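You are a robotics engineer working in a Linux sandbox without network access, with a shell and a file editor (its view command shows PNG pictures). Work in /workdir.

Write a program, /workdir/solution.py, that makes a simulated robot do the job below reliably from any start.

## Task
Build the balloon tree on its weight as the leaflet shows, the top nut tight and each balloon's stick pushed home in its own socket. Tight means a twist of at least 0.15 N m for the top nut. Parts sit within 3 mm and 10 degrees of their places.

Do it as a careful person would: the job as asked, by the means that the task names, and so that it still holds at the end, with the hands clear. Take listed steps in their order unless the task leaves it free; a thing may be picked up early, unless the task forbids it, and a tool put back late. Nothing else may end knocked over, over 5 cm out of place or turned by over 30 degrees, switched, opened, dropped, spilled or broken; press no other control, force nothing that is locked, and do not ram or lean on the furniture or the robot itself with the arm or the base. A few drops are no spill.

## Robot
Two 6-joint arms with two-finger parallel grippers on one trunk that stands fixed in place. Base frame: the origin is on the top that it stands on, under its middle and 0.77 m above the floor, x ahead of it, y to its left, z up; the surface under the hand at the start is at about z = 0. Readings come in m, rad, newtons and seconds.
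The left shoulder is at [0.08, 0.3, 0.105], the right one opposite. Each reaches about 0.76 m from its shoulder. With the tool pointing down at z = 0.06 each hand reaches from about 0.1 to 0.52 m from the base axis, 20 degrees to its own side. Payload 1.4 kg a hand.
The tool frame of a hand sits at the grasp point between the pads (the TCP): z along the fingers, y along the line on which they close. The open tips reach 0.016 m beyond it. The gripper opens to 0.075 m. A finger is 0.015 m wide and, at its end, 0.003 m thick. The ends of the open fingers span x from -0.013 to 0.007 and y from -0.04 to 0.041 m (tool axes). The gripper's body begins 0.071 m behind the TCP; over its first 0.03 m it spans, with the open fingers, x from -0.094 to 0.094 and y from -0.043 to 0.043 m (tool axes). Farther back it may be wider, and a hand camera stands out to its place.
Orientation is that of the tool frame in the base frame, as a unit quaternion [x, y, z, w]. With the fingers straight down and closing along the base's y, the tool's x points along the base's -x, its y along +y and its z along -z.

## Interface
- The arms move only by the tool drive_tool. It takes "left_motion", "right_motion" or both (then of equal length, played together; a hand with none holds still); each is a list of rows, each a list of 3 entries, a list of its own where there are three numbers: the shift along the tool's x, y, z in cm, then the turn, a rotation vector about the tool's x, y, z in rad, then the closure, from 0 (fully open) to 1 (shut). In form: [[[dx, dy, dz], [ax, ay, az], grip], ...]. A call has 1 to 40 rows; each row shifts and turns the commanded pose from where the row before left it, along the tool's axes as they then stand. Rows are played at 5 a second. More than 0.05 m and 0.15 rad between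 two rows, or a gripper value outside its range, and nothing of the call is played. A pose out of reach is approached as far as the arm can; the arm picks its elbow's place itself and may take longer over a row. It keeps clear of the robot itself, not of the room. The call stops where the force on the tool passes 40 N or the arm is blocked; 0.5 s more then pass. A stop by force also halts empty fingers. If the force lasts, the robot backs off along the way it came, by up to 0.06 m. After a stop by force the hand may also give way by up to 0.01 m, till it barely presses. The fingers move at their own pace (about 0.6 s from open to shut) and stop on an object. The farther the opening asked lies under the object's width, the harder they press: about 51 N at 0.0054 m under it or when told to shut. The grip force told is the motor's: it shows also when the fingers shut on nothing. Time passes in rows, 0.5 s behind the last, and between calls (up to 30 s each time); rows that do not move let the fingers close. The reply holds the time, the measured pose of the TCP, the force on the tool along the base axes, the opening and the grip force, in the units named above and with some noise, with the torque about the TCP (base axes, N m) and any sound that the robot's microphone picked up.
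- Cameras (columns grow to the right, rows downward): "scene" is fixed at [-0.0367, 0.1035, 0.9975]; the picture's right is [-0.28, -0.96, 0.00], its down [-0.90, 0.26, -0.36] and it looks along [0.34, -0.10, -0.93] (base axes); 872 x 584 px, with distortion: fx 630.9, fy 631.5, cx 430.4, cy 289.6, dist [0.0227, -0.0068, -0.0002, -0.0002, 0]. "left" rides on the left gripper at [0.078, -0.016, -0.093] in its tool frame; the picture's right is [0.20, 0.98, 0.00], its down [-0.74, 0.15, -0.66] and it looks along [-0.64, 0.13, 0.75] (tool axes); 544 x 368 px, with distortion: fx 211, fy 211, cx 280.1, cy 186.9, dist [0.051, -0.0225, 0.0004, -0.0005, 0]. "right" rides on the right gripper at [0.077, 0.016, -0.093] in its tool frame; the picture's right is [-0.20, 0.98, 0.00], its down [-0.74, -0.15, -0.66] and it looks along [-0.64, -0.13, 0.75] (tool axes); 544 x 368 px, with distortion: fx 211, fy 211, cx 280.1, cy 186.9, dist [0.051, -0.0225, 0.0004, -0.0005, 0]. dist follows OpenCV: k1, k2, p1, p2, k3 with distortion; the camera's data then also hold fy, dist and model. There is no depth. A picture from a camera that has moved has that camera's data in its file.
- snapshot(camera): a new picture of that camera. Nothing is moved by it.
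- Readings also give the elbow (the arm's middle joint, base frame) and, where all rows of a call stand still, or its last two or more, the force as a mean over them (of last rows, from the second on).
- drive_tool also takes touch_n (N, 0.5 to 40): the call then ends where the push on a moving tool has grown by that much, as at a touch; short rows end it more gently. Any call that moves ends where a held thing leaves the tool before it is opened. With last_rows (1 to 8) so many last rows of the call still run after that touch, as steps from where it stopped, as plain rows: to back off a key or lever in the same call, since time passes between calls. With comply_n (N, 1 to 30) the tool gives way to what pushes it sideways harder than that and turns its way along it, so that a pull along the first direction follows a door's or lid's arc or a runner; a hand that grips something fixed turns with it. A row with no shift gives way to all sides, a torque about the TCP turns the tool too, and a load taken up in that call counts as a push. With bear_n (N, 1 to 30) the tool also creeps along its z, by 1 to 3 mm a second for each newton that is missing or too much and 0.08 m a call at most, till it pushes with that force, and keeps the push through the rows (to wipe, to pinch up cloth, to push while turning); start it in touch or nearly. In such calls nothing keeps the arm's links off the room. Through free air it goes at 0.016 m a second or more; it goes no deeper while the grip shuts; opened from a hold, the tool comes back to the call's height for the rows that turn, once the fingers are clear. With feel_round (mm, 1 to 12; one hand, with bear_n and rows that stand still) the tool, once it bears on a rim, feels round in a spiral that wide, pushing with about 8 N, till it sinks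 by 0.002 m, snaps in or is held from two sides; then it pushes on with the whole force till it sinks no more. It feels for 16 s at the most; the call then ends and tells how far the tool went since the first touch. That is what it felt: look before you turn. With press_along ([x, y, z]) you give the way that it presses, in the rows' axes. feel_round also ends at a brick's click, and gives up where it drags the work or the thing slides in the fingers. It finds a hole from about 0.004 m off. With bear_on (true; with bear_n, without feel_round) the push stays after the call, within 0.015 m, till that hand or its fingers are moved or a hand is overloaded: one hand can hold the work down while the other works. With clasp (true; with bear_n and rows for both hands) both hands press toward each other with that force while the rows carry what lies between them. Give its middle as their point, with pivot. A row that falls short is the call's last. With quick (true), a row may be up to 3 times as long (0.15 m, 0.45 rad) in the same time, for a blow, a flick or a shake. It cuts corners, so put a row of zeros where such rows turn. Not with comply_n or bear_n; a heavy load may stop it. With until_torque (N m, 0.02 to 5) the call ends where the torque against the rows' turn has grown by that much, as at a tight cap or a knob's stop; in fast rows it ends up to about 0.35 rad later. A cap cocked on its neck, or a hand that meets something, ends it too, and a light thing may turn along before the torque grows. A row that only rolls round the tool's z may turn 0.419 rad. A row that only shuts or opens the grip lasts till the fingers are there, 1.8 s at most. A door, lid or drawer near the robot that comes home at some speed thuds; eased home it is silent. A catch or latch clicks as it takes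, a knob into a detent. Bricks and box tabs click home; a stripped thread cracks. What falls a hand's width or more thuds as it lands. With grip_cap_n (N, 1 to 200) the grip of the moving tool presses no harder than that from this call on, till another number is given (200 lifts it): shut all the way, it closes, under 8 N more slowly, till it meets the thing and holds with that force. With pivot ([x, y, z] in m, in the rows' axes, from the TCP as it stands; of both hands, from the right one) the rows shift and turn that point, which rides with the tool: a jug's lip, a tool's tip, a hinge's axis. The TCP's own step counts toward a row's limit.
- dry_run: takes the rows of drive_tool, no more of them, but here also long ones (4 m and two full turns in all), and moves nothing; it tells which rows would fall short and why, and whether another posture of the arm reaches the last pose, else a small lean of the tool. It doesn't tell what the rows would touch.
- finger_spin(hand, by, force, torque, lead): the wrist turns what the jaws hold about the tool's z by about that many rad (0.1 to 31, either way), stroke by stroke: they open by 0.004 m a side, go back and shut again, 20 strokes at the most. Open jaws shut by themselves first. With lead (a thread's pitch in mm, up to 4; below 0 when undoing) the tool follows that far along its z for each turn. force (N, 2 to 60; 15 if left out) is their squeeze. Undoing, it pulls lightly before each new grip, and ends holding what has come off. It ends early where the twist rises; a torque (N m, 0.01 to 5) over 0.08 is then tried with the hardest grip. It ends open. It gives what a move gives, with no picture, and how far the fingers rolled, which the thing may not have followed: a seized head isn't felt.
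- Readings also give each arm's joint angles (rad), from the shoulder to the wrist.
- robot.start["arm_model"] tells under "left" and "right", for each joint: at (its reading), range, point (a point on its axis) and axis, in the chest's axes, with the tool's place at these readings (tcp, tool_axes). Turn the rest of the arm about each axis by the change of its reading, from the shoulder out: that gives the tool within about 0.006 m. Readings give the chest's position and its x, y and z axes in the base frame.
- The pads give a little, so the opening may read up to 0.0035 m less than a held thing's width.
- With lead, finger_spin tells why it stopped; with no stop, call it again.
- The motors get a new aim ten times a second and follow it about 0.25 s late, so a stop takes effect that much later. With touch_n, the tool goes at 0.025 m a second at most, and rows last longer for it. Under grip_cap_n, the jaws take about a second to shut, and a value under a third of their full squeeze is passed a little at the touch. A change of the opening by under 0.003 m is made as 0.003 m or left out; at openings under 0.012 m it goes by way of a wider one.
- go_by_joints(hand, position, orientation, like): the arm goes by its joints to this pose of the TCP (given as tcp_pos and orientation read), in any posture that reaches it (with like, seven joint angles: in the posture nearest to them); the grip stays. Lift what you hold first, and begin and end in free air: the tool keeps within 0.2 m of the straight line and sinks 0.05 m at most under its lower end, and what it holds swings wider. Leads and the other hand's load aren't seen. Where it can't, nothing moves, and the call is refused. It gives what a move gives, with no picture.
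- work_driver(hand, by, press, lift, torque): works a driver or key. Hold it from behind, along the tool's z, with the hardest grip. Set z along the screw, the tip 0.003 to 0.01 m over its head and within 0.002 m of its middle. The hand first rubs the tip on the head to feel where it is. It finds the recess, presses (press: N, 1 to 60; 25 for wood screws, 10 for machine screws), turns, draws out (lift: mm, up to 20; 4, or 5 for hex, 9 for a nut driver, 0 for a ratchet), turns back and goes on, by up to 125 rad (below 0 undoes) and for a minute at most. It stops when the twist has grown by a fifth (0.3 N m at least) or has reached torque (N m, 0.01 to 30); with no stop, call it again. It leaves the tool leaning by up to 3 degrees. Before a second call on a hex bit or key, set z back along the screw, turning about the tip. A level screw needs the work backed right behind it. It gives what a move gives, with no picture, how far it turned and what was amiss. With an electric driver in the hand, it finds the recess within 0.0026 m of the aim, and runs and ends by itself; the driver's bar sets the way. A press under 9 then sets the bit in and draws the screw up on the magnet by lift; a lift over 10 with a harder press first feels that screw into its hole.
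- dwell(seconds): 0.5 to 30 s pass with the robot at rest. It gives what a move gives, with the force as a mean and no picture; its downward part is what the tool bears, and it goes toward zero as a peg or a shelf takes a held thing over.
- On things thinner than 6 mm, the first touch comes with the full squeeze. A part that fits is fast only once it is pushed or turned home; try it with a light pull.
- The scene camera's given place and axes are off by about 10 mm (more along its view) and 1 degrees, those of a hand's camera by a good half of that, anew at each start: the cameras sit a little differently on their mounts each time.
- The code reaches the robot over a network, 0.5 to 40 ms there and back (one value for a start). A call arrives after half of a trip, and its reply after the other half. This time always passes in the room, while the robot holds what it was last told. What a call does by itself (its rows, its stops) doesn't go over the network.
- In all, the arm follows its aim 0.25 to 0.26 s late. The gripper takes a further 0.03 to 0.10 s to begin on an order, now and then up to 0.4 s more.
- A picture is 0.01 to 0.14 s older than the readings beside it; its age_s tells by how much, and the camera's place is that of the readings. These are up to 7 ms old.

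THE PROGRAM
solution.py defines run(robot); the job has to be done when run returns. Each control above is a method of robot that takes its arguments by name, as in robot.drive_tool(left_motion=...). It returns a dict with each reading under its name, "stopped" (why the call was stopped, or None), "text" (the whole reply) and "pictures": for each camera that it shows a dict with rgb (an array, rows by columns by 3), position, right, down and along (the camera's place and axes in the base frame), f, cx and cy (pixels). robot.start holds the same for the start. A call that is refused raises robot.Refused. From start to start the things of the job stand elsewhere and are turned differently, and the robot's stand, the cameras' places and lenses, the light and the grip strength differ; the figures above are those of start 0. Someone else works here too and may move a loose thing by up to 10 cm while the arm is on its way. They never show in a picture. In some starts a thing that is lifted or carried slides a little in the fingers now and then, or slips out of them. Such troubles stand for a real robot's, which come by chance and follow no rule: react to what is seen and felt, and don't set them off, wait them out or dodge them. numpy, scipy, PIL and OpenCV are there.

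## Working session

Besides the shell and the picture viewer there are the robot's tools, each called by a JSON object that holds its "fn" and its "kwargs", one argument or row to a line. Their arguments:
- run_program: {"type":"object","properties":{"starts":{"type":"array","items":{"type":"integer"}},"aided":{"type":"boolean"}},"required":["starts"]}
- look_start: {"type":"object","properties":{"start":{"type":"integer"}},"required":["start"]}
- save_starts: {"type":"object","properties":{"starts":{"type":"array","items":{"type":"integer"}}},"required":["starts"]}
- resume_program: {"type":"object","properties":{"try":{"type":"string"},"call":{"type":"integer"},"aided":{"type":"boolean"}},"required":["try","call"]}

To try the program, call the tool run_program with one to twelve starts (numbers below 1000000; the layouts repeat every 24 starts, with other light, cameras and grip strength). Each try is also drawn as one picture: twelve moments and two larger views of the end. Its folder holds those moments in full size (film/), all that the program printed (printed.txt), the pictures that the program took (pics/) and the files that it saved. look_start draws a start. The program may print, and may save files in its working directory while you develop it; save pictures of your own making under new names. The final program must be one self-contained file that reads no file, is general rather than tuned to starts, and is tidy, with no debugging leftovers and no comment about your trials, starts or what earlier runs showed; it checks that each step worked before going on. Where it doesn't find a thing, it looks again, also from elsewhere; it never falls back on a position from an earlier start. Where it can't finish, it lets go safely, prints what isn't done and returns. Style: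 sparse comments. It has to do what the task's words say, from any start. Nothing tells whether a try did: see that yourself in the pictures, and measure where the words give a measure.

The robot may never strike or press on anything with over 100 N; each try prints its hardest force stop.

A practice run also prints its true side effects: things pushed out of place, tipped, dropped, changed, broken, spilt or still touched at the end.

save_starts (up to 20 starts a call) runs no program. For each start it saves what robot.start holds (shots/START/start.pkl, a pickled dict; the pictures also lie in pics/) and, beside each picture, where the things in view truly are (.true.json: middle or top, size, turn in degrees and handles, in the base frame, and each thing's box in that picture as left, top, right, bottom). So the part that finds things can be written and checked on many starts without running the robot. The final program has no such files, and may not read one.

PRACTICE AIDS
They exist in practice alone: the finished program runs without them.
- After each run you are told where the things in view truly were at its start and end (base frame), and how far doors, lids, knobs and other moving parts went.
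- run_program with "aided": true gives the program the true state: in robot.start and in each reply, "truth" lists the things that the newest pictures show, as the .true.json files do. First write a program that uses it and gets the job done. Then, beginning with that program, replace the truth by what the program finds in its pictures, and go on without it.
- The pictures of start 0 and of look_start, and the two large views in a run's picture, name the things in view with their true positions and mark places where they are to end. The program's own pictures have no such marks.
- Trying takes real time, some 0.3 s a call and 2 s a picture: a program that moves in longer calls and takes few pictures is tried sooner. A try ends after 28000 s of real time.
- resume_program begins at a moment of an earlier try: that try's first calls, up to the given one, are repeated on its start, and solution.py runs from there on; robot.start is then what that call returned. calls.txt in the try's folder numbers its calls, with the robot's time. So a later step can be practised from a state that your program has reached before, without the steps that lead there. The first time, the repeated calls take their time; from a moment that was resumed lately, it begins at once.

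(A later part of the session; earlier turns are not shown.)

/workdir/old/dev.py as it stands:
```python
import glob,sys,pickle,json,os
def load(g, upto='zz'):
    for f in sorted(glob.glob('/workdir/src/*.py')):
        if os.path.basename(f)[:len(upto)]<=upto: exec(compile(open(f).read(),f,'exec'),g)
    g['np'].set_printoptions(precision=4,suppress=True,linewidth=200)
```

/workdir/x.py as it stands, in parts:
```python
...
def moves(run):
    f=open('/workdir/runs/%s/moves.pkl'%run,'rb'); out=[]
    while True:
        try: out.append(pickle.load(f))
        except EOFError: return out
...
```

```bash
cd /workdir && cat lg.py t44.py vw.py; sed -n 395,440p runs/038_start0/log.txt | cut -c1-200
```

```text
import sys,re
run=sys.argv[1]; a=int(sys.argv[2]) if len(sys.argv)>2 else 0; b=int(sys.argv[3]) if len(sys.argv)>3 else 99999; level=int(sys.argv[4]) if len(sys.argv)>4 else 1
n=0; out=[]
for l in open('/workdir/runs/%s/log.txt'%run):
    m=re.search(r'#(\d+)',l); n=int(m.group(1)) if m else n
    if not a<=n<=b: continue
    k=l.split()[0] if l.split() else ''
    if level<3 and k=='look' and '!' not in l: continue
    if level<2 and k in('load','slide_home','find_weight','recover','turn_nut','grip','==','choose','line_up','sink','gather','examine') and not('False' in l and k in('sink',)) and not (k=='choose' and ('-> None' in l or 'spin' in l)): continue
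    if level<2 and k=='->' and 'False' in l: continue
    l=l.rstrip().replace('[0 0 0] ','').replace('(left right) ','').replace('  ',' ')
    l=re.sub(r'choose \(.*?\) \(.*?\) -> ','choose ',l); l=re.sub(r' t\d+ ?$','',l); l=re.sub(r'(sink|line_up|slide_home) \w+ <.*?>',r'\1',l); l=re.sub(r' +',' ',l)
    print(l[:int(sys.argv[5]) if len(sys.argv)>5 else 170])
from x import *
run,a,b=sys.argv[1],int(sys.argv[2]),int(sys.argv[3])
np.set_printoptions(precision=1,suppress=True,linewidth=220)
for m in moves(run):
    if a<=m['n']<=b:
        h=m['h']; d=(fk(h,m['q'])-fk(h,m['q0']))[:3,3]*1e3
        print(m['n'],h[0],m['by'][-2] if m['by'][-1]=='follow' else m['by'][-1],len(m['aims']),'daim',(m['aims'][-1]-m['a0'])*1e3,'dq',(m['q']-m['q0'])*1e3,'lag',(m['aims'][-1]-m['q'])*1e3,'model',lag_of(h,m['q'])*1e3 if m['n']==b else '','dp',d,'F',m['F'].round())
print(m['q'])
import sys,cv2; from mont import mont
run=sys.argv[1]; ims=[cv2.imread('runs/%s/look_%s.jpg'%(run,k)) for k in sys.argv[2:]]
n=len(ims); s=.72 if n<=4 else .48
mont([cv2.resize(i,None,fx=s,fy=s,interpolation=cv2.INTER_AREA) for i in ims],2 if n<=4 else 3,'v/a.png')
  look #843 l+r: star 148/0.41 weight 225/0.60
  -> off [  -0.    -0.1    0.7   -0.2    0.9 -179.8] TRUE weight [231, -20, 64] y-1.0 t0 | star [231, -21, 198] y0.0 t1  
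== ck #844 t1273 cpu 94 wall 1613
examine teal #845 t1273
  look #849 l+l: 
  gather (. . .) {'teal': 1} -> teal[492 268  26]/t82 missing {} #850 t1283 
  look #850 l+l: teal 213/0.75
== ck #851 t1285 cpu 95 wall 1627
choose (<right teal balloon> <left teal balloon> <left pink heart> <right pink heart>) (teal pink pink teal) ((False 0 14) (False 0.001 40)) -> (<right pink heart> pink right body/a48/z106 [349 170   
take right pink body/a48/z106 [349 170   5] 6 #852 t1285
    look #857 r: pink 112/0.57
    look #859 r: pink 102/0.58
  grip right pink body/a48/z106 [0 0 0] (right) 6 -> gap31.7 F[-5 -6 -1] #862 t1309 
look #865 r: pink 113/0.62
load pink moved [-0.1 -0.  -0.1 -0.2  0.5  0.1] gap30.7 F[-8 -8 -4]
fetched block 54/0.68 board 0/0.00
== ck #866 t1314 cpu 97 wall 1650
choose (<right teal balloon> <left teal balloon> <left pink heart> <right pink heart>) (pink) ((False 0 14) (False 0.001 40)) -> (<right pink heart> pink right held/a48/z0 None None) #866 t1314 
put right <right pink heart> #866 t1314
  look #872 l+l+r: pink 315/0.61 weight 265/0.54
  load pink moved [ 0.2  0.   0.4  0.6 -0.1  0.4] gap30.7 F[4 0 2]
    look #880 l+r: pink 197/0.58 weight 149/0.50
  line_up right <right pink heart> [0 0 0] (left right) -> rel[ 0.3 -0.  22.3  0.9 -0.3 -1.6] gap30.7 F[4 1 2] #880 t1338 
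    feel_in True 0.3,-0.0,4.3 -0.1,-0.5,1.5 -0.3,0.2,-1.3 -0.4,0.1,-4.7 0.0,-0.3,-7.1 gap30.7 F[1 1 3] #884 t1342
    sink right <right pink heart> [0 0 0] 0 1 -> True rel[ 0.2 -0.5  0.4  0.1  0.  -0.3] gap30.7 F[ 6 -1  4] #885 t1344 
    look #889 l+r: pink 184/0.57 weight 147/0.55
    load pink moved [-0.7  0.  -0.7  0.4 -0.2  0.3] gap30.7 F[ 0 -1  0]
  slide_home right <right pink heart> [0 0 0] (left right) -> True rel[ 0.7 -0.2  1.5  0.2 -0.5 -0.9] gap30.7 F[ 0 -1  0] #889 t1345 
  look #894 l+r: pink 196/0.58 weight 147/0.53
  -> off [0.3 0.1 1.7 2.3 1.5 0.7] TRUE weight [231, -20, 64] y-1.0 t0 | pink [281, -74, 110] y-167.0 t54  
== ck #895 t1350 cpu 99 wall 1701
choose (<right teal balloon> <left teal balloon> <left pink heart>) (teal pink teal) ((False 0 14) (False 0.001 40)) -> (<left teal balloon> teal left stick/a-47/z32 [496 262  25] None) #896 t1350 
take left teal stick/a-47/z32 [496 262  25] 200 #896 t1350
    look #899 l: teal 61/0.48
    look #901 l: teal 54/0.45
  grip left teal stick/a-47/z32 [ 6 -2  1] (left) 200 -> gap5.0 F[ 6 -4  0] #905 t1365 
look #908 l: teal 26/0.33
look #908 l: teal 27/0.34
load teal moved [ 0.   0.1  0.2  3.  -0.7 -3.5] gap5.0 F[-1  0 -4]
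fetched block 11/0.33 board 0/0.00
== ck #909 t1369 cpu 100 wall 1728
choose (<right teal balloon> <left teal balloon> <left pink heart>) (teal) ((False 0 14) (False 0.001 40)) -> (<left teal balloon> teal left held/a-35/z0 None None) #909 t1369 
put left <left teal balloon> #909 t1369
    #915 drive_tool: stopped in row 36 (right hand): the held thing left the tool; the commanded pose is now the measured one | stopped in row 36 (right hand): the held thing left the tool; the comman
  !! the right arm was held up (in put) #915 t1393
== ck (trouble) #915 t1393
```

```bash
cd /workdir && for s in 0 1 2 3 4 5 7 8 9; do echo "== $s"; grep "drive_tool:\|go_by_joints:\|Refused" runs/038_start$s/log.txt | sed 's/  */ /g; s/the //g; s/drive_tool: //; s/ |.*//; s/; commanded pose is now measured one//' | cut -c1-150; done; sed -n 1,200p dev.py | head -50
```

```text
== 0
 #915 stopped in row 36 (right hand): held thing left tool
== 1
 #1044 stopped in row 8 (right hand): held thing left tool
== 2
 #859 stopped in row 13 (right hand): held thing left tool
== 3
 #632 None
 #903 go_by_joints: stopped (right hand): held thing left tool
== 4
 #91 None
== 5
 #411 None
 #967 None
 #968 None
 #969 stopped in row 1 (right hand): held thing left tool
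== 7
 #401 None
 #413 None
 #419 None
 #425 None
 #899 stopped in row 9 (left hand): held thing left tool
 #951 stopped in row 4 (right hand): held thing left tool
 #1101 stopped in row 11 (left hand): held thing left tool
== 8
 #1298 None
== 9
 #916 None
 #947 None
 #951 stopped in row 7 (right hand): arm was blocked (hand on something outside)
 #952 go_by_joints: None
 #953 go_by_joints: None
 #958 None
 #959 None
 #960 None
 #961 go_by_joints: None
 #962 go_by_joints: None
 #967 None
 #968 None
 #969 None
 #970 None
import glob,sys,pickle,json,os,copyreg,importlib
def source():
    return ''.join(open(f).read() for f in sorted(glob.glob('/workdir/src/*.py')))
def build():
    s=source()
    if not os.path.exists('/workdir/sol.py') or open('/workdir/sol.py').read()!=s:
        tmp='/workdir/sol.%d.tmp'%os.getpid(); open(tmp,'w').write(s); os.replace(tmp,'/workdir/sol.py')
build()
import sol
sol.np.set_printoptions(precision=4,suppress=True,linewidth=200)
NAMED={**sol.SHAPES,'FINGER':sol.FINGER,'PALM':sol.PALM,**{'L%d'%k:s for k,s in enumerate(sol.LINKS)}}
def named(k): return NAMED[k]
def _red(s):
    for k,v in NAMED.items():
        if v is s: return named,(k,)
    return object.__reduce_ex__(s,2)
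copyreg.pickle(sol.Shape,_red)
def place_no(k): return sol.PLACES[k]
copyreg.pickle(sol.Place,lambda p:(place_no,(sol.PLACES.index(p),)))
def load(g,upto=None): g.update({k:v for k,v in vars(sol).items() if not k.startswith('__')})
STD=('tcp_pos','orientation','ft_force','wrist_torque','finger_gap','grip_force','joint angles','elbow','mean force','chest','joints allow')
def odd(text): return [l for l in text.split('\n') if l.strip() and not l.startswith('t:') and not any(k in l.split(':')[0] for k in STD)]
class Rec:
    """Wraps the robot and logs every call."""
    def __init__(s,robot,n=0): s.robot,s.start,s.Refused,s.log,s.n,s.truth=robot,robot.start,robot.Refused,[],n,robot.start.get('truth')
    def __getattr__(s,name):
        if name.startswith('__'): raise AttributeError(name)
        def call(**kw):
            s.n+=1
            r=getattr(s.robot,name)(**kw)
            s.log.append((name,kw,{k:v for k,v in r.items() if k!='pictures'})); s.truth=r.get('truth') or s.truth
            if name not in('snapshot','dry_run') and (odd(r['text']) or r.get('stopped')): print('  #%d %s: %s | %s'%(s.n,name,r.get('stopped'),' / '.join(odd(r['text']))[:400]))
            return r
        return call
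```

```bash
cd /workdir && for s in 3 4 5 7 8 9; do grep ": None |" runs/038_start$s/log.txt | sed "s/  */ /g; s/the //g; s/drive_tool: None | //; s/^/$s/" | cut -c1-170; done | awk '{k=$1 $3 $4 $5 $6; if(c[k]++<2)print}'; cat > t62.py <<'E'
"""moves that fell short"""
from x import *
np.set_printoptions(precision=2,suppress=True,linewidth=220)
for run in sys.argv[1:]:
    for m in moves(run):
        lag=m['aims'][-1]-m['q']
        if np.abs(lag).max()>.045 and 'tighten' not in m['by'] and 'lean' not in m['by'] and 'set_gap' not in m['by']: print(run[-6:],m['n'],m['h'][0],'/'.join(m['by'][-5:-1]),len(m['aims']),'aim',m['aims'][-1],'lag',lag,'F',m['F'].round())
E
python t62.py 038_start{1,2,3,4,5,7} | grep -v "screw_nut\|turn_nut" | cut -c1-210 | head -40
```

```text
3 #632 heard: thud
4 #91 left hand out of reach, approached as far as arm can: row 2 (row 2: arm would meet robot's body; short by 0.008 m and 0.0 rad)
5 #411 left hand out of reach, approached as far as arm can: row 1 (row 1: arm can't take that pose from this posture; short by 0.0 m and 0.07 rad)
5 #967 left forearm leant on something, up to 11 N
5 #968 left forearm leant on something, up to 10 N
7 #401 left hand out of reach, approached as far as arm can: row 1 (row 1: arm can't take that pose from this posture; short by 0.0 m and 0.052 rad)
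7 #413 left hand out of reach, approached as far as arm can: row 1 (row 1: arm can't take that pose from this posture; short by 0.0 m and 0.052 rad)
8 #1298 heard: thud, thud
9 #916 heard: thud
9 #947 left forearm leant on something, up to 14 N
9 #952 go_by_joints: None | stops so far: 1
9 #953 go_by_joints: None | stops so far: 1
9 #957 dwell: None | stops so far: 1
9 #958 stops so far: 1
9 #959 stops so far: 1
9 #966 dwell: None | stops so far: 1
start1 100 l follow/glide/stand_weight/advance 19 aim [ 1.13 -0.11  2.21  0.37  1.47 -0.15] lag [ 0.01  0.   -0.04 -0.06 -0.01  0.01] F [ 0.  9. -4.]
start1 596 l follow/glide/slide_home/put 1 aim [ 0.61 -0.32  2.6  -0.1   0.71  0.2 ] lag [ 0.02  0.01  0.03  0.06 -0.   -0.01] F [6. 1. 6.]
start1 667 r follow/glide/slide_home/put 1 aim [ 0.72 -0.19  2.45  0.41  0.69  1.54] lag [-0.02  0.03 -0.01  0.01  0.09  0.01] F [-8. -1.  3.]
start1 732 r follow/glide/slide_home/put 1 aim [0.64 0.2  2.07 1.05 0.43 1.37] lag [ 0.    0.03 -0.01 -0.    0.11 -0.01] F [-5. -1.  5.]
start1 738 r glide/retreat/put/advance 4 aim [0.52 0.28 1.96 1.39 0.37 1.04] lag [-0.01  0.02 -0.03  0.05  0.02 -0.04] F [-8. -0. -1.]
start1 744 r travel/reach/take/fetch 17 aim [0.76 1.19 0.68 1.02 0.59 1.82] lag [-0.    0.06 -0.09  0.03  0.01  0.  ] F [-12. -10.   0.]
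start1 757 r follow/glide/grip/take 3 aim [0.83 1.19 0.7  0.89 0.6  1.92] lag [ 0.01 -0.04  0.05 -0.05  0.02  0.02] F [11.  7. -0.]
start1 758 r servo/grip/take/fetch 1 aim [0.83 1.21 0.7  0.88 0.53 1.91] lag [ 0.   -0.02  0.05 -0.04 -0.03  0.  ] F [12.  8.  3.]
start1 781 r follow/glide/slide_home/put 1 aim [0.7  0.36 1.87 1.16 0.72 0.11] lag [ 0.01  0.03 -0.02 -0.09  0.02 -0.02] F [-7. -7.  3.]
start1 824 l follow/glide/slide_home/put 1 aim [ 0.72 -0.32  2.18  0.9   1.49  1.31] lag [ 0.02  0.03  0.03 -0.01 -0.05  0.  ] F [4. 5. 9.]
start1 922 r follow/glide/grip/hand_over 4 aim [ 0.14  0.12  1.79  0.89  0.58 -1.48] lag [ 0.02  0.02 -0.03 -0.07 -0.02 -0.02] F [-10.  -5.  -2.]
start1 925 r follow/glide/grip/hand_over 5 aim [ 0.21  0.16  1.86  0.74  0.63 -1.36] lag [ 0.01  0.04  0.02 -0.1   0.05 -0.  ] F [-4. -4.  9.]
start1 926 r servo/grip/hand_over/advance 1 aim [ 0.2   0.19  1.85  0.71  0.61 -1.41] lag [-0.    0.04  0.01 -0.1   0.07 -0.04] F [-4. -2.  8.]
start1 927 r servo/grip/hand_over/advance 1 aim [ 0.2   0.18  1.85  0.71  0.62 -1.4 ] lag [-0.    0.03  0.01 -0.1   0.08 -0.04] F [-4. -4.  7.]
start1 985 r follow/travel/tour/take_stock 22 aim [ 1.32 -0.41  1.77  1.43  1.82  0.87] lag [ 0.    0.02  0.03  0.04 -0.06 -0.01] F [ 3. -1.  8.]
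start1 1030 r follow/glide/grip/hand_over 3 aim [ 0.72 -0.32  2.07  0.56  1.5  -1.56] lag [ 0.01  0.03  0.03 -0.05 -0.01  0.01] F [-1. -4.  6.]
start1 1033 r follow/glide/grip/hand_over 5 aim [ 0.69 -0.25  2.13  0.42  1.44 -1.6 ] lag [-0.    0.04  0.03 -0.06 -0.06 -0.01] F [-5. -3.  7.]
start1 1034 r servo/grip/hand_over/advance 1 aim [ 0.65 -0.2   2.18  0.28  1.33 -1.64] lag [ 0.    0.01  0.01 -0.05 -0.05 -0.02] F [-1. -2.  2.]
start1 1035 r servo/grip/hand_over/advance 1 aim [ 0.65 -0.23  2.17  0.26  1.31 -1.65] lag [ 0.   -0.02  0.01 -0.07 -0.07 -0.02] F [6. 4. 2.]
start1 1044 l follow/travel/reach/set_down 18 aim [ 0.69  0.79  1.02  1.08  1.77 -0.53] lag [ 0.14  0.21 -0.08  0.1   0.47  0.24] F [-2.  0. -1.]
start2 57 r follow/glide/stand_weight/advance 19 aim [ 0.8  -0.27  2.43  0.26  1.   -0.58] lag [-0.01 -0.04  0.   -0.01 -0.05 -0.02] F [ 4.  8. -4.]
start2 225 r follow/glide/slide_home/put 1 aim [0.49 0.23 2.11 1.02 1.17 1.28] lag [ 0.01  0.03  0.03 -0.04  0.07  0.02] F [ 5. -2. 10.]
start2 367 r follow/glide/slide_home/put 1 aim [ 1.36 -0.04  2.05  1.06  1.95 -1.81] lag [-0.01  0.    0.03 -0.   -0.06 -0.01] F [-2.  5.  7.]
start2 545 r servo/grip/take/fetch 1 aim [ 1.24  0.22  2.18 -0.52  1.42 -0.03] lag [ 0.01  0.04 -0.01 -0.05 -0.01  0.01] F [-2. -3.  2.]
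start2 673 r travel/make_room/put/advance 21 aim [-0.8  -0.38  1.64  1.26  1.59 -0.01] lag [-0.   -0.04  0.05 -0.03 -0.02 -0.01] F [ 3. -2.  6.]
start2 676 r travel/observe/measure/put 21 aim [ 0.54 -0.34  2.23  1.2   0.84  1.8 ] lag [ 0.03  0.   -0.   -0.03 -0.02  0.05] F [-3. -3. -4.]
start2 700 l follow/glide/slide_home/put 1 aim [ 0.84 -0.3   2.43 -0.04  0.9  -0.32] lag [ 0.01  0.01  0.04  0.06  0.03 -0.01] F [ 4. -2.  6.]
start2 727 r travel/reach/hand_over/advance 38 aim [ 0.24  0.19  1.73  0.66  0.89 -0.96] lag [ 0.02  0.01  0.03 -0.05  0.02  0.01] F [ 1. -0.  4.]
start2 732 r follow/glide/grip/hand_over 4 aim [ 0.29  0.2   1.79  0.53  0.94 -0.83] lag [ 0.02  0.01  0.04 -0.07  0.02  0.04] F [ 2. -2.  3.]
start2 735 r follow/glide/grip/hand_over 4 aim [ 0.32  0.25  1.79  0.46  0.96 -0.79] lag [ 0.02  0.01  0.04 -0.06  0.02  0.03] F [ 1. -0.  3.]
start2 745 r travel/reach/put/advance 52 aim [ 0.73 -0.62  2.55  0.31  0.55 -1.09] lag [ 0.04  0.    0.05 -0.1   0.04  0.06] F [ 3. -4.  4.]
start2 769 r follow/glide/slide_home/put 1 aim [ 0.63 -0.49  2.58  0.31  0.56 -1.25] lag [-0.01  0.02  0.03  0.    0.1  -0.01] F [-6. -1.  7.]
start2 856 r travel/observe/measure/put 25 aim [ 0.88 -0.69  2.57  0.61  1.08 -1.16] lag [-0.    0.01  0.03 -0.02  0.05  0.  ] F [ 2. -3.  7.]
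start2 859 r travel/observe/measure/put 36 aim [ 0.78 -0.17  1.69  0.96  1.57  1.5 ] lag [ 0.18  0.38 -0.39 -0.    0.65  2.07] F [0. 0. 0.]
start2 1013 r follow/glide/slide_home/put 1 aim [ 0.54 -0.33  2.25  0.67  1.39  0.9 ] lag [ 0.02  0.02  0.03  0.03 -0.07 -0.01] F [ 4. -6.  8.]
start3 178 r follow/glide/slide_home/put 1 aim [ 1.31  0.13  2.14  0.78  1.91 -1.81] lag [-0.01  0.04  0.03 -0.   -0.06 -0.01] F [-1.  2. 10.]
start3 268 r follow/glide/slide_home/put 1 aim [ 1.44  0.34  2.01  0.72  2.15 -1.72] lag [-0.01  0.04  0.03 -0.   -0.08 -0.02] F [-2.  1.  9.]
start3 317 r follow/glide/slide_home/put 1 aim [ 1.07 -0.24  2.33  0.48  1.73  0.31] lag [-0.01  0.04 -0.    0.06 -0.02  0.01] F [-3. -3.  3.]
start3 684 l follow/glide/slide_home/put 1 aim [ 0.71 -0.3   2.49  0.06  0.55 -1.11] lag [-0.01  0.03 -0.    0.04  0.09  0.02] F [-6.  3.  4.]
start3 690 l glide/retreat/put/advance 4 aim [ 0.59 -0.38  2.43  0.28  0.34 -1.31] lag [-0.01 -0.01 -0.03  0.05 -0.02 -0.03] F [-1. -2. -4.]
```

```bash
cd /workdir; wc -l src/*.py; cat src/h_arms.py
```

```text
   177 src/a_geom.py
    43 src/b0_paint.py
   140 src/b1_shape.py
   153 src/c_models.py
   165 src/d_sight.py
   208 src/e_world.py
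   311 src/f_find.py
   170 src/g_room.py
   227 src/h_arms.py
   173 src/i_plan.py
   234 src/j_watch.py
   238 src/k_job.py
   201 src/l_plan.py
   357 src/m_build.py
    12 src/n_run.py
  2809 total


# ---------------------------------------------------------------- moving the arms

HOME = np.array([0, -0.12, 1.42, 1.26, PI / 2, 0])
PARK = np.array([-0.8, -0.37, 1.62, 1.26, PI / 2, 0])
FRICTION = np.array([0.48, 0.54, 0.67, 0.1, 0.112, 0.14])
LOAD_FRICTION = np.array([0.12, 0.133, 0.123, 0.07, 0.2, 0.12])
JERK = np.array([0.004, 0.0025, 0.003, 0.0035, 0.0025, 0.003])
STIFFNESS = np.array([80, 80, 80, 10, 10, 10])
WIDE, NARROW = 0.075, 0.014
OTHER = {'left': 'right', 'right': 'left'}


class Setback(Exception):
    """A step didn't go as planned."""


def read_joints(hand, reading):
    """The joint angles, made finer by the reading of the tool's pose."""
    q = np.delete(reading[hand + '_joint angles'], 2)
    T = fk(hand, q)
    R = Rotation.from_quat(reading[hand + '_orientation']).as_matrix()
    weight = np.repeat([7.0, 1.0], 3)
    J = jacobian(hand, q) * weight[:, None]
    miss = np.r_[reading[hand + '_tcp_pos'] - T[:3, 3], rlog(R @ T[:3, :3].T)] * weight
    return q + np.linalg.solve(J.T @ J + np.eye(6), J.T @ miss)


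def lag_of(hand, q, effort=0):
    """How far an aim has to be ahead of each joint to move it."""
    return (FRICTION + LOAD_FRICTION * np.abs(effort - gravity_torque(hand, q))) / STIFFNESS


class Arm:
    """One arm's readings, and what it was last told."""

    def __init__(self, hand, reading):
        self.hand, self.grip, self.way = hand, 0.0, np.zeros(6)
        self.q = read_joints(hand, reading)
        self.note(reading)
        self.aim = self.q

    def note(self, reading):
        q = read_joints(self.hand, reading)
        self.way = np.clip(self.way + (q - self.q) / np.maximum(BACKLASH, 0.002), -1, 1)
        self.q, self.gap = q, reading[self.hand + '_finger_gap']
        self.force = np.array(reading.get(self.hand + '_mean force', reading[self.hand + '_ft_force']))

    def stance(self):
        return Stance(self.hand, self.q, self.way, self.gap)


def rows_between(hand, aims, grip):
    T = fk(hand, np.array(aims))
    return [[(100 * d[:3]).tolist(), d[3:].tolist(), float(grip)] for d in map(untwist, inv(T[:-1]) @ T[1:])]


def in_rows(hand, start, aims):
    """The aims, with more put between those that are too far apart for a row."""
    out = [start]
    for aim in aims:
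        step = untwist(inv(fk(hand, out[-1])) @ fk(hand, aim))
        n = 1.2 * max(norm(step[:3]) / 0.049, norm(step[3:]) / 0.148)
        out += list(np.linspace(out[-1], aim, int(n) + 2)[1:]) if n > 1.2 else [aim]
    return out[1:]


def eased(hand, a, b):
    """Joint aims from a to b, one a row, that start and end slowly."""
    T = fk(hand, np.linspace(a, b, 13))
    D = np.array([untwist(step) for step in inv(T[:-1]) @ T[1:]])
    rows = 12 * max(norm(D[:, :3]).max() / 0.046, norm(D[:, 3:]).max() / 0.14, np.abs(b - a).max() / 12 / 0.16)
    n = int(np.ceil(rows)) + 2
    speed = np.minimum(np.minimum(np.arange(n) + 1, n - np.arange(n)), 2.0)
    return list(a + np.cumsum(speed)[:, None] / speed.sum() * (b - a))


class Rig:
    """The robot, with the estimate of where it and the things truly are."""

    def __init__(self, robot):
        self.robot, self.world, self.gains = robot, World(robot.start), {}
        self.arms = {hand: Arm(hand, robot.start) for hand in HANDS}
        self.unknown, self.ignored = [], []

    def call(self, name, **arguments):
        reading = getattr(self.robot, name)(**arguments)
        for arm in self.arms.values():
            before = arm.q
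            arm.note(reading)
            self.world.wander(arm.hand, norm(arm.q - before))
        return reading

    def stances(self):
        return {hand: arm.stance() for hand, arm in self.arms.items()}

    def posture(self, hand):
        return self.world.true_q(hand, self.arms[hand].stance())

    def tool(self, hand):
        return self.world.stand(hand) @ fk(hand, self.posture(hand))

    def where(self, thing):
        if thing.parent is None:
            return thing.T
        return (self.where(thing.parent) if isinstance(thing.parent, Thing) else self.tool(thing.parent)) @ thing.T

    def held(self, hand):
        return next((thing for thing in self.world.things if thing.parent == hand), None)

    def bodies(self, but=()):
        """Shapes and poses of all things and both arms, except the ones named."""
        out = [(thing.shape, self.where(thing)) for thing in self.world.things
               if thing not in (*but, *self.ignored) and thing.parent not in but]
        for hand in HANDS:
            if hand not in but:
                out += arm_bodies(self.world.stand(hand) @ links(hand, self.posture(hand)), self.arms[hand].gap)
        return out + self.unknown

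    def room(self, hand, but=(), gap=None, laden=True):
        load = self.held(hand) if laden else None
        return Room(hand, self.world, self.bodies((hand, *but)), self.arms[hand].gap if gap is None else gap,
                    load and (load.shape, load.T))

    def snap(self, camera):
        shot = Shot(camera, self.robot.snapshot(camera=camera)['pictures'][camera], self.stances())
        shot.gain = self.gains.get(camera, shot.gain)
        self.world.aim(shot)
        shot.blank([], afresh=True)
        return shot

    def play(self, hand, aims, **options):
        """Send the joints these aims, one a row."""
        arm = self.arms[hand]
        aims = in_rows(hand, arm.aim, np.clip(aims, Q_LOW + 0.005, Q_HIGH - 0.005))
        for first in range(0, len(aims), 40):
            part = aims[first:first + 40]
            reading = self.call('drive_tool', **{hand + '_motion': rows_between(hand, [arm.aim] + part, arm.grip)}, **options)
            arm.aim = arm.q if reading['stopped'] else part[-1]
            if reading['stopped']:
                break
        return reading

    def follow(self, hand, path, force=np.zeros(3), **options):
        """Go through true joint angles, one a row; each aim is ahead by what friction and the tool's force take."""
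        arm, path = self.arms[hand], np.array(path)
        way, slack, aims = np.zeros(6), arm.way, []
        for q, step in zip(path, np.diff(path, axis=0, prepend=[self.posture(hand)])):
            way, slack = np.clip(way + step / 0.0015, -1, 1), np.clip(slack + step / 0.001, -1, 1)
            effort = force @ jacobian(hand, q)[:3]
            ahead = lag_of(hand, q, effort) * way + effort * (1 / STIFFNESS + np.r_[0, FLEX])
            aims.append(q - Stance(hand, q, slack, 0).terms @ self.world.error[hand] + ahead)
        reading = self.play(hand, aims, **options)
        if not reading['stopped']:
            arm.way = np.where(np.ptp(path, axis=0) > 0.02, slack, arm.way)
        return reading

    def make_room(self, hand, tools):
        """Send the other arm away if it is near where this one is going."""
        other = OTHER[hand]
        room = Room(hand, self.world, [], WIDE)
        q = room.solve(np.array(tools))[0]
        alone = room.clearance(q)
        room.bodies += self.bodies((hand, None, *(thing for thing in self.world.things if thing.parent != other)))
        if (room.clearance(q) < np.minimum(alone, 0.045) - 1e-4).any():
            route = self.way_to(other, PARK)
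            if not route:
                self.travel(hand, PARK)
            self.travel(other, PARK, route)

    def way_to(self, hand, goal, margins=(0.02, 0.02, 0.012)):
        room, start = self.room(hand), self.posture(hand)
        return next(filter(None, (room.route(start, goal, margin) for margin in margins)), None)

    def travel(self, hand, goal, route=None):
        """Go to a posture by a free way; the other arm makes room if it has to and is free to."""
        other = OTHER[hand]
        route = route or self.way_to(hand, goal)
        if not route and not self.held(other) and norm(self.arms[other].q - PARK) > 0.2:
            away = self.way_to(other, PARK)
            if away:
                self.travel(other, PARK, away)
        route = route or self.way_to(hand, goal, (0.02, 0.012, 0.012, 0.008, 0.008, 0.008))
        if not route:
            raise Setback('no free way for the %s arm' % hand)
        path = [q for a, b in zip(route, route[1:]) for q in eased(hand, a, b) + [b]]
        if self.follow(hand, path)['stopped'] or np.abs(self.posture(hand) - goal).max() > 0.06:
            raise Setback('the %s arm was held up' % hand)

    def glide(self, hand, goal, step=0.008, about=np.eye(4), **options):
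        """Take the tool to a pose; the frame that it turns about, given in its own, goes straight."""
        start = self.tool(hand)
        change = untwist(inv(start) @ goal)
        n = int(max(norm(change[:3]) / step, norm(change[3:]) / (8 * step))) + 1
        path, margin = self.room(hand).solve(np.array([blend(start @ about, goal @ about, k / n) for k in range(1, n + 1)]) @ inv(about))
        if margin.min() < -0.05:
            raise Setback('the %s arm cannot reach there' % hand)
        return self.follow(hand, path, **options)

    def servo(self, hand, goal, point=np.zeros(3), axis=EZ, within=0.0006, lever=0.02, tries=5, along=0.35):
        """Bring a point of the tool to where the goal has it. Joints move in jerks, so only those that help are moved."""
        arm = self.arms[hand]
        weigh = np.zeros((6, 6))
        weigh[:3, :3], weigh[3:, 3:] = np.eye(3) - (1 - along) * np.outer(axis, axis), lever * np.eye(3)
        choices = np.array(np.unravel_index(np.arange(1, 64), [2] * 6)).T
        for attempt in range(tries + 1):
            T = self.tool(hand)
            miss = weigh @ np.r_[apply(goal, point) - apply(T, point), rlog(goal[:3, :3] @ T[:3, :3].T)]
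            if norm(miss) < within or attempt == tries:
                return norm(miss)
            J = jacobian(hand, self.posture(hand))
            J[:3] += np.cross(J[3:].T, T[:3, :3] @ point).T
            jerk = JERK * np.hypot(norm(J[:3].T - 0.65 * np.outer(axis @ J[:3], axis)), lever)
            J = weigh @ J
            steps = [np.linalg.solve((J * used).T @ (J * used) + 1e-5 * np.eye(6), (J * used).T @ miss) for used in choices]
            step = min(steps, key=lambda s: norm(miss - J @ s) ** 2 + np.sum(
                (jerk * (s != 0) * np.where(s * arm.way < 0, 1.4, 1)) ** 2))
            way, lag, full = np.sign(step), arm.aim - arm.q, lag_of(hand, arm.q)
            ahead = way * np.where(way * lag > 0.5 * full, np.minimum(way * lag, full + 0.007), 0.9 * full)
            self.play(hand, [arm.q + np.where(way, step + BACKLASH * (way - arm.way) + ahead, np.clip(lag, -0.6 * full, 0.6 * full))])

    def set_gap(self, hand, gap, **options):
        arm = self.arms[hand]
        arm.grip = float(np.clip(1 - gap / WIDE, 0, 1))
        self.play(hand, [arm.aim], **options)
        return arm.gap
```

```bash
cd /workdir; cat src/g_room.py
```

```text
# ---------------------------------------------------------------- keeping clear of things

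def beads(a, b, n, radius):
    return np.c_[np.linspace(a, b, n), np.full(n, radius)]


def finger_beads():
    cuts = [(0.016, -0.005, 0.003), (0.011, -0.009, 0.003), (0.006, -0.013, 0.0037), (0, -0.018, 0.0045), (-0.006, -0.023, 0.006),
            (-0.013, -0.028, 0.008), (-0.021, -0.033, 0.0105), (-0.03, -0.04, 0.014), (-0.04, -0.047, 0.019), (-0.05, -0.058, 0.022)]
    out = []
    for z, back, thick in cuts:
        r = min(thick, 0.008) / 2
        out.append(beads([0.007 - r, r, min(z, 0.016 - r)], [back + 0.002, r, min(z, 0.016 - r)], 2 + int(-back / 0.014), r))
        if thick > 0.01:
            out.append([[0.007 - r, thick - r, z, r], [back / 2, thick * 0.7 - r, z, r]])
    return np.vstack(out)


FINGER_BEADS = finger_beads()
HAND_BEADS = np.vstack([beads([x, -0.048, -0.076], [x, 0.048, -0.076], 5, 0.014) for x in (0.002, -0.025, -0.055, -0.082)]
                       + [beads([-0.044, 0, -0.105], [-0.044, 0, -0.166], 3, 0.036)])
CAMERA_BEADS = np.vstack([beads([0.01, 0.005, -0.125], [0.062, 0.014, -0.108], 4, 0.011), [[0.084, 0.017, -0.101, 0.019]]])
LINK_BEADS = {1: beads([0, 0, 0.07], [0, 0, 0.264], 5, 0.046),
              2: np.vstack([beads([-0.06, 0, 0.07], [-0.06, 0, 0.21], 4, 0.038), [[-0.055, 0, 0.01, 0.052]]]),
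              3: np.vstack([[[0, 0, 0, 0.04]], beads([-0.06, 0, 0.025], [-0.06, 0, 0.074], 2, 0.038)])}
FIXTURES = [(limb(drum(0.055, 0, 0.055, 0.09, 8) + [0.03, 0, 0], drum(0.03, 0, 0.03, 0.7, 8) + [0.01, 0, 0]), np.eye(4)),
            (limb(brick((-0.1, 0.7), (-0.95, -0.63), (0, 0.4))), np.eye(4)),
            (limb(brick((0.72, 1), (-1, 1), (0, 1))), np.eye(4))] + [
            (limb(brick((0.02, 0.1), (y - 0.102, y + 0.102), (0, 0.02))), np.eye(4)) for y in (-0.3, 0.3)]


def shape_beads(shape):
    if not hasattr(shape, 'beads'):
        P = np.array(spread_out(np.vstack([shape.corners, shape.P]), 70))
        shape.beads = np.c_[P, np.zeros(len(P))]
    return shape.beads


def tool_beads(hand, gap, load=None):
    """Spheres (x, y, z, radius) that fill the hand and its load, in the tool's frame."""
    finger = FINGER_BEADS + [0, gap / 2, 0, 0]
    parts = [finger, finger * [1, -1, 1, 1], HAND_BEADS, CAMERA_BEADS * [1, -1 if hand == 'left' else 1, 1, 1]]
    if load is not None:
        shape, T = load
        parts.append(np.c_[apply(T, shape_beads(shape)[:, :3]), shape_beads(shape)[:, 3]])
    return np.vstack(parts)


def hand_bodies(tool, gap):
    return [(FINGER, T) for T in finger_poses(tool, gap)] + [(PALM, tool), (LINKS[5], tool)]


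def arm_bodies(frames, gap):
    return hand_bodies(frames[5], gap) + list(zip(LINKS[:5], frames))


def clearance_of(P, radius, bodies, table=True):
    """The least distance from each set of spheres to the bodies and the table."""
    flat = P.reshape(-1, 3)
    d = np.minimum(flat[:, 2], FAR) if table else np.full(len(flat), FAR)
    low, high = flat.min(0), flat.max(0)
    for shape, T in bodies:
        corners = apply(T, shape.corners)
        a, b = corners.min(0) - FAR, corners.max(0) + FAR
        if (a < high).all() and (b > low).all():
            i = np.flatnonzero((flat[:, 1] > a[1]) & (flat[:, 1] < b[1]) & (flat[:, 0] > a[0]) & (flat[:, 0] < b[0]) & (flat[:, 2] < b[2]))
            d[i] = np.minimum(d[i], shape.distance((flat[i] - T[:3, 3]) @ T[:3, :3]))
    return np.minimum((np.where(d < FAR - 1e-6, d, 1).reshape(P.shape[:-1]) - radius).min(-1), 0.06)


def posture_margin(q):
    """How far (rad, roughly) joint readings are from the joints' ends and from folding the arm onto itself."""
    reach = 0.02 + UPPER * np.sin(q[..., 1]) + (ry(q[..., 1] + q[..., 2]) @ FOREARM)[..., 0] + WRIST * np.sin(q[..., 1:4].sum(-1))
    ends = np.minimum(q - Q_LOW, Q_HIGH - q).min(-1)
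    return np.min([ends, 4 * (reach - 0.095), 2.85 - q[..., 2], q[..., 2] - 0.5, 1.35 - np.abs(q[..., 4] - PI / 2)], 0)


class Room:
    """The obstacles for one arm; joint angles here are the true ones, not the readings."""

    def __init__(self, hand, world, bodies, gap, load=None):
        self.hand, self.stand, self.bodies = hand, world.stand(hand), bodies + FIXTURES
        self.offset, self.beads = world.error[hand][:6], tool_beads(hand, gap, load)

    def margin(self, q):
        return posture_margin(q - self.offset)

    def solve(self, T):
        q, within = ik(self.hand, inv(self.stand) @ T)
        return q, np.where(within, self.margin(q), -1)

    def tool(self, q):
        return self.stand @ fk(self.hand, q)

    def clearance(self, q, beads=None):
        q, beads = np.atleast_2d(q), self.beads if beads is None else beads
        if not len(q):
            return np.zeros(0)
        frames = [self.stand @ F for F in links(self.hand, q)]
        hand = apply(frames[5], beads[:, :3])
        P = np.concatenate([hand] + [apply(frames[k], b[:, :3]) for k, b in LINK_BEADS.items()], 1)
        radius = np.concatenate([beads[:, 3]] + [b[:, 3] + 0.004 for b in LINK_BEADS.values()])
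        own = clearance_of((hand - frames[1][:, None, :3, 3]) @ frames[1][:, :3, :3], beads[:, 3], [(LINKS[1], np.eye(4))], False)
        base = (norm(hand[..., :2] - frames[0][:, None, :2, 3]) - beads[:, 3]).min(1) - 0.06
        return np.min([clearance_of(P, radius, self.bodies), own - 0.01, base], 0)

    def apart(self, q, other, other_q):
        """The least distance between this arm's links and any part of another arm."""
        frames = other.stand @ links(other.hand, other_q)
        P = np.vstack([apply(frames[5], other.beads[:, :3])] + [apply(frames[k], b[:, :3]) for k, b in LINK_BEADS.items()])
        radius = np.concatenate([other.beads[:, 3]] + [b[:, 3] for b in LINK_BEADS.values()])
        return clearance_of(P, radius, list(zip(LINKS[:5], self.stand @ links(self.hand, q))), False)

    def passable(self, a, b, ends, margin):
        """Whether the straight way in joint space is free; near the ends of the trip it may be as tight as they are."""
        q = np.linspace(a, b, int(np.abs(b - a).max() / 0.04) + 2)
        need = np.full(len(q), margin)
        room = np.full(len(q), 0.06)
        for end, clear in ends:
            away = np.abs(q - end).max(1)
            need = np.minimum(need, clear - 0.002 + 0.04 * away)
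            room = np.minimum(room, self.margin(end) - 0.02 + 0.3 * away)
        if (self.margin(q) < room).any():
            return False
        return all((self.clearance(q[k]) >= need[k]).all() for k in (slice(2, None, 5), slice(None)))

    def step_out(self, q):
        """A posture near q in which the arm is freer."""
        n, T = 40, self.tool(q)
        size = RNG.uniform(0.3, 1.6)
        turns = Rotation.from_rotvec(RNG.normal(size=(n, 3)) * 0.09 * size).as_matrix()
        shifts = (RNG.normal(size=(n, 3)) * 0.014 + RNG.random((n, 1)) * 0.04 * EZ - RNG.random((n, 1)) * 0.03 * T[:3, 2]) * size
        near = np.vstack([self.solve(pose(None, shifts) @ T @ pose(turns))[0], q + RNG.normal(size=(n // 2, 6)) * 0.1 * size])
        worth = np.minimum(self.clearance(near), 0.15 * self.margin(near) + 0.01) + 0.1 * self.tool(near)[:, 2, 3]
        return near[np.argmax(worth)]

    def route(self, start, goal, margin=0.02, tries=200):
        """Waypoints from start to goal (two trees grown toward each other), or None."""
        ends = list(zip((start, goal), self.clearance([start, goal])))

        def free(a, b):
            return self.passable(a, b, ends, margin)

        if free(start, goal):
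            return [start, goal]
        trees = [[[start]], [[goal]]]
        for k in range(tries):
            mine, other = trees[k % 2], trees[1 - k % 2]
            if k < 16 or k % 6 < 2:
                path = mine[-1 if k < 16 else RNG.integers(len(mine))]
                aim = self.step_out(path[-1])
            else:
                aim = start + RNG.random(6) * (goal - start) + RNG.normal(size=6) * [0.3, 0.3, 0.4, 0.4, 0.4, 0.5] - [0, 0.15, 0.15, 0, 0, 0]
                if k % 6 < 4:
                    aim[1:4] = RNG.uniform([-0.7, 0.7, 0.3], [0, 1.5, 1.4])
                path = min(mine, key=lambda p: norm(p[-1] - aim))
                aim = path[-1] + (aim - path[-1]) * min(1, RNG.uniform(0.3, 1) / norm(aim - path[-1]))
            if not free(path[-1], aim):
                continue
            mine.append(path + [aim])
            for back in sorted(other, key=lambda p: norm(p[-1] - aim))[:2]:
                if free(aim, back[-1]):
                    way = (mine[-1] + back[::-1])[::-1 if k % 2 else 1]
                    short = [0]
                    while short[-1] < len(way) - 1:
                        short.append(next(j for j in range(len(way) - 1, short[-1], -1) if j == short[-1] + 1 or free(way[short[-1]], way[j])))
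                    return [way[j] for j in short]
        return None
```

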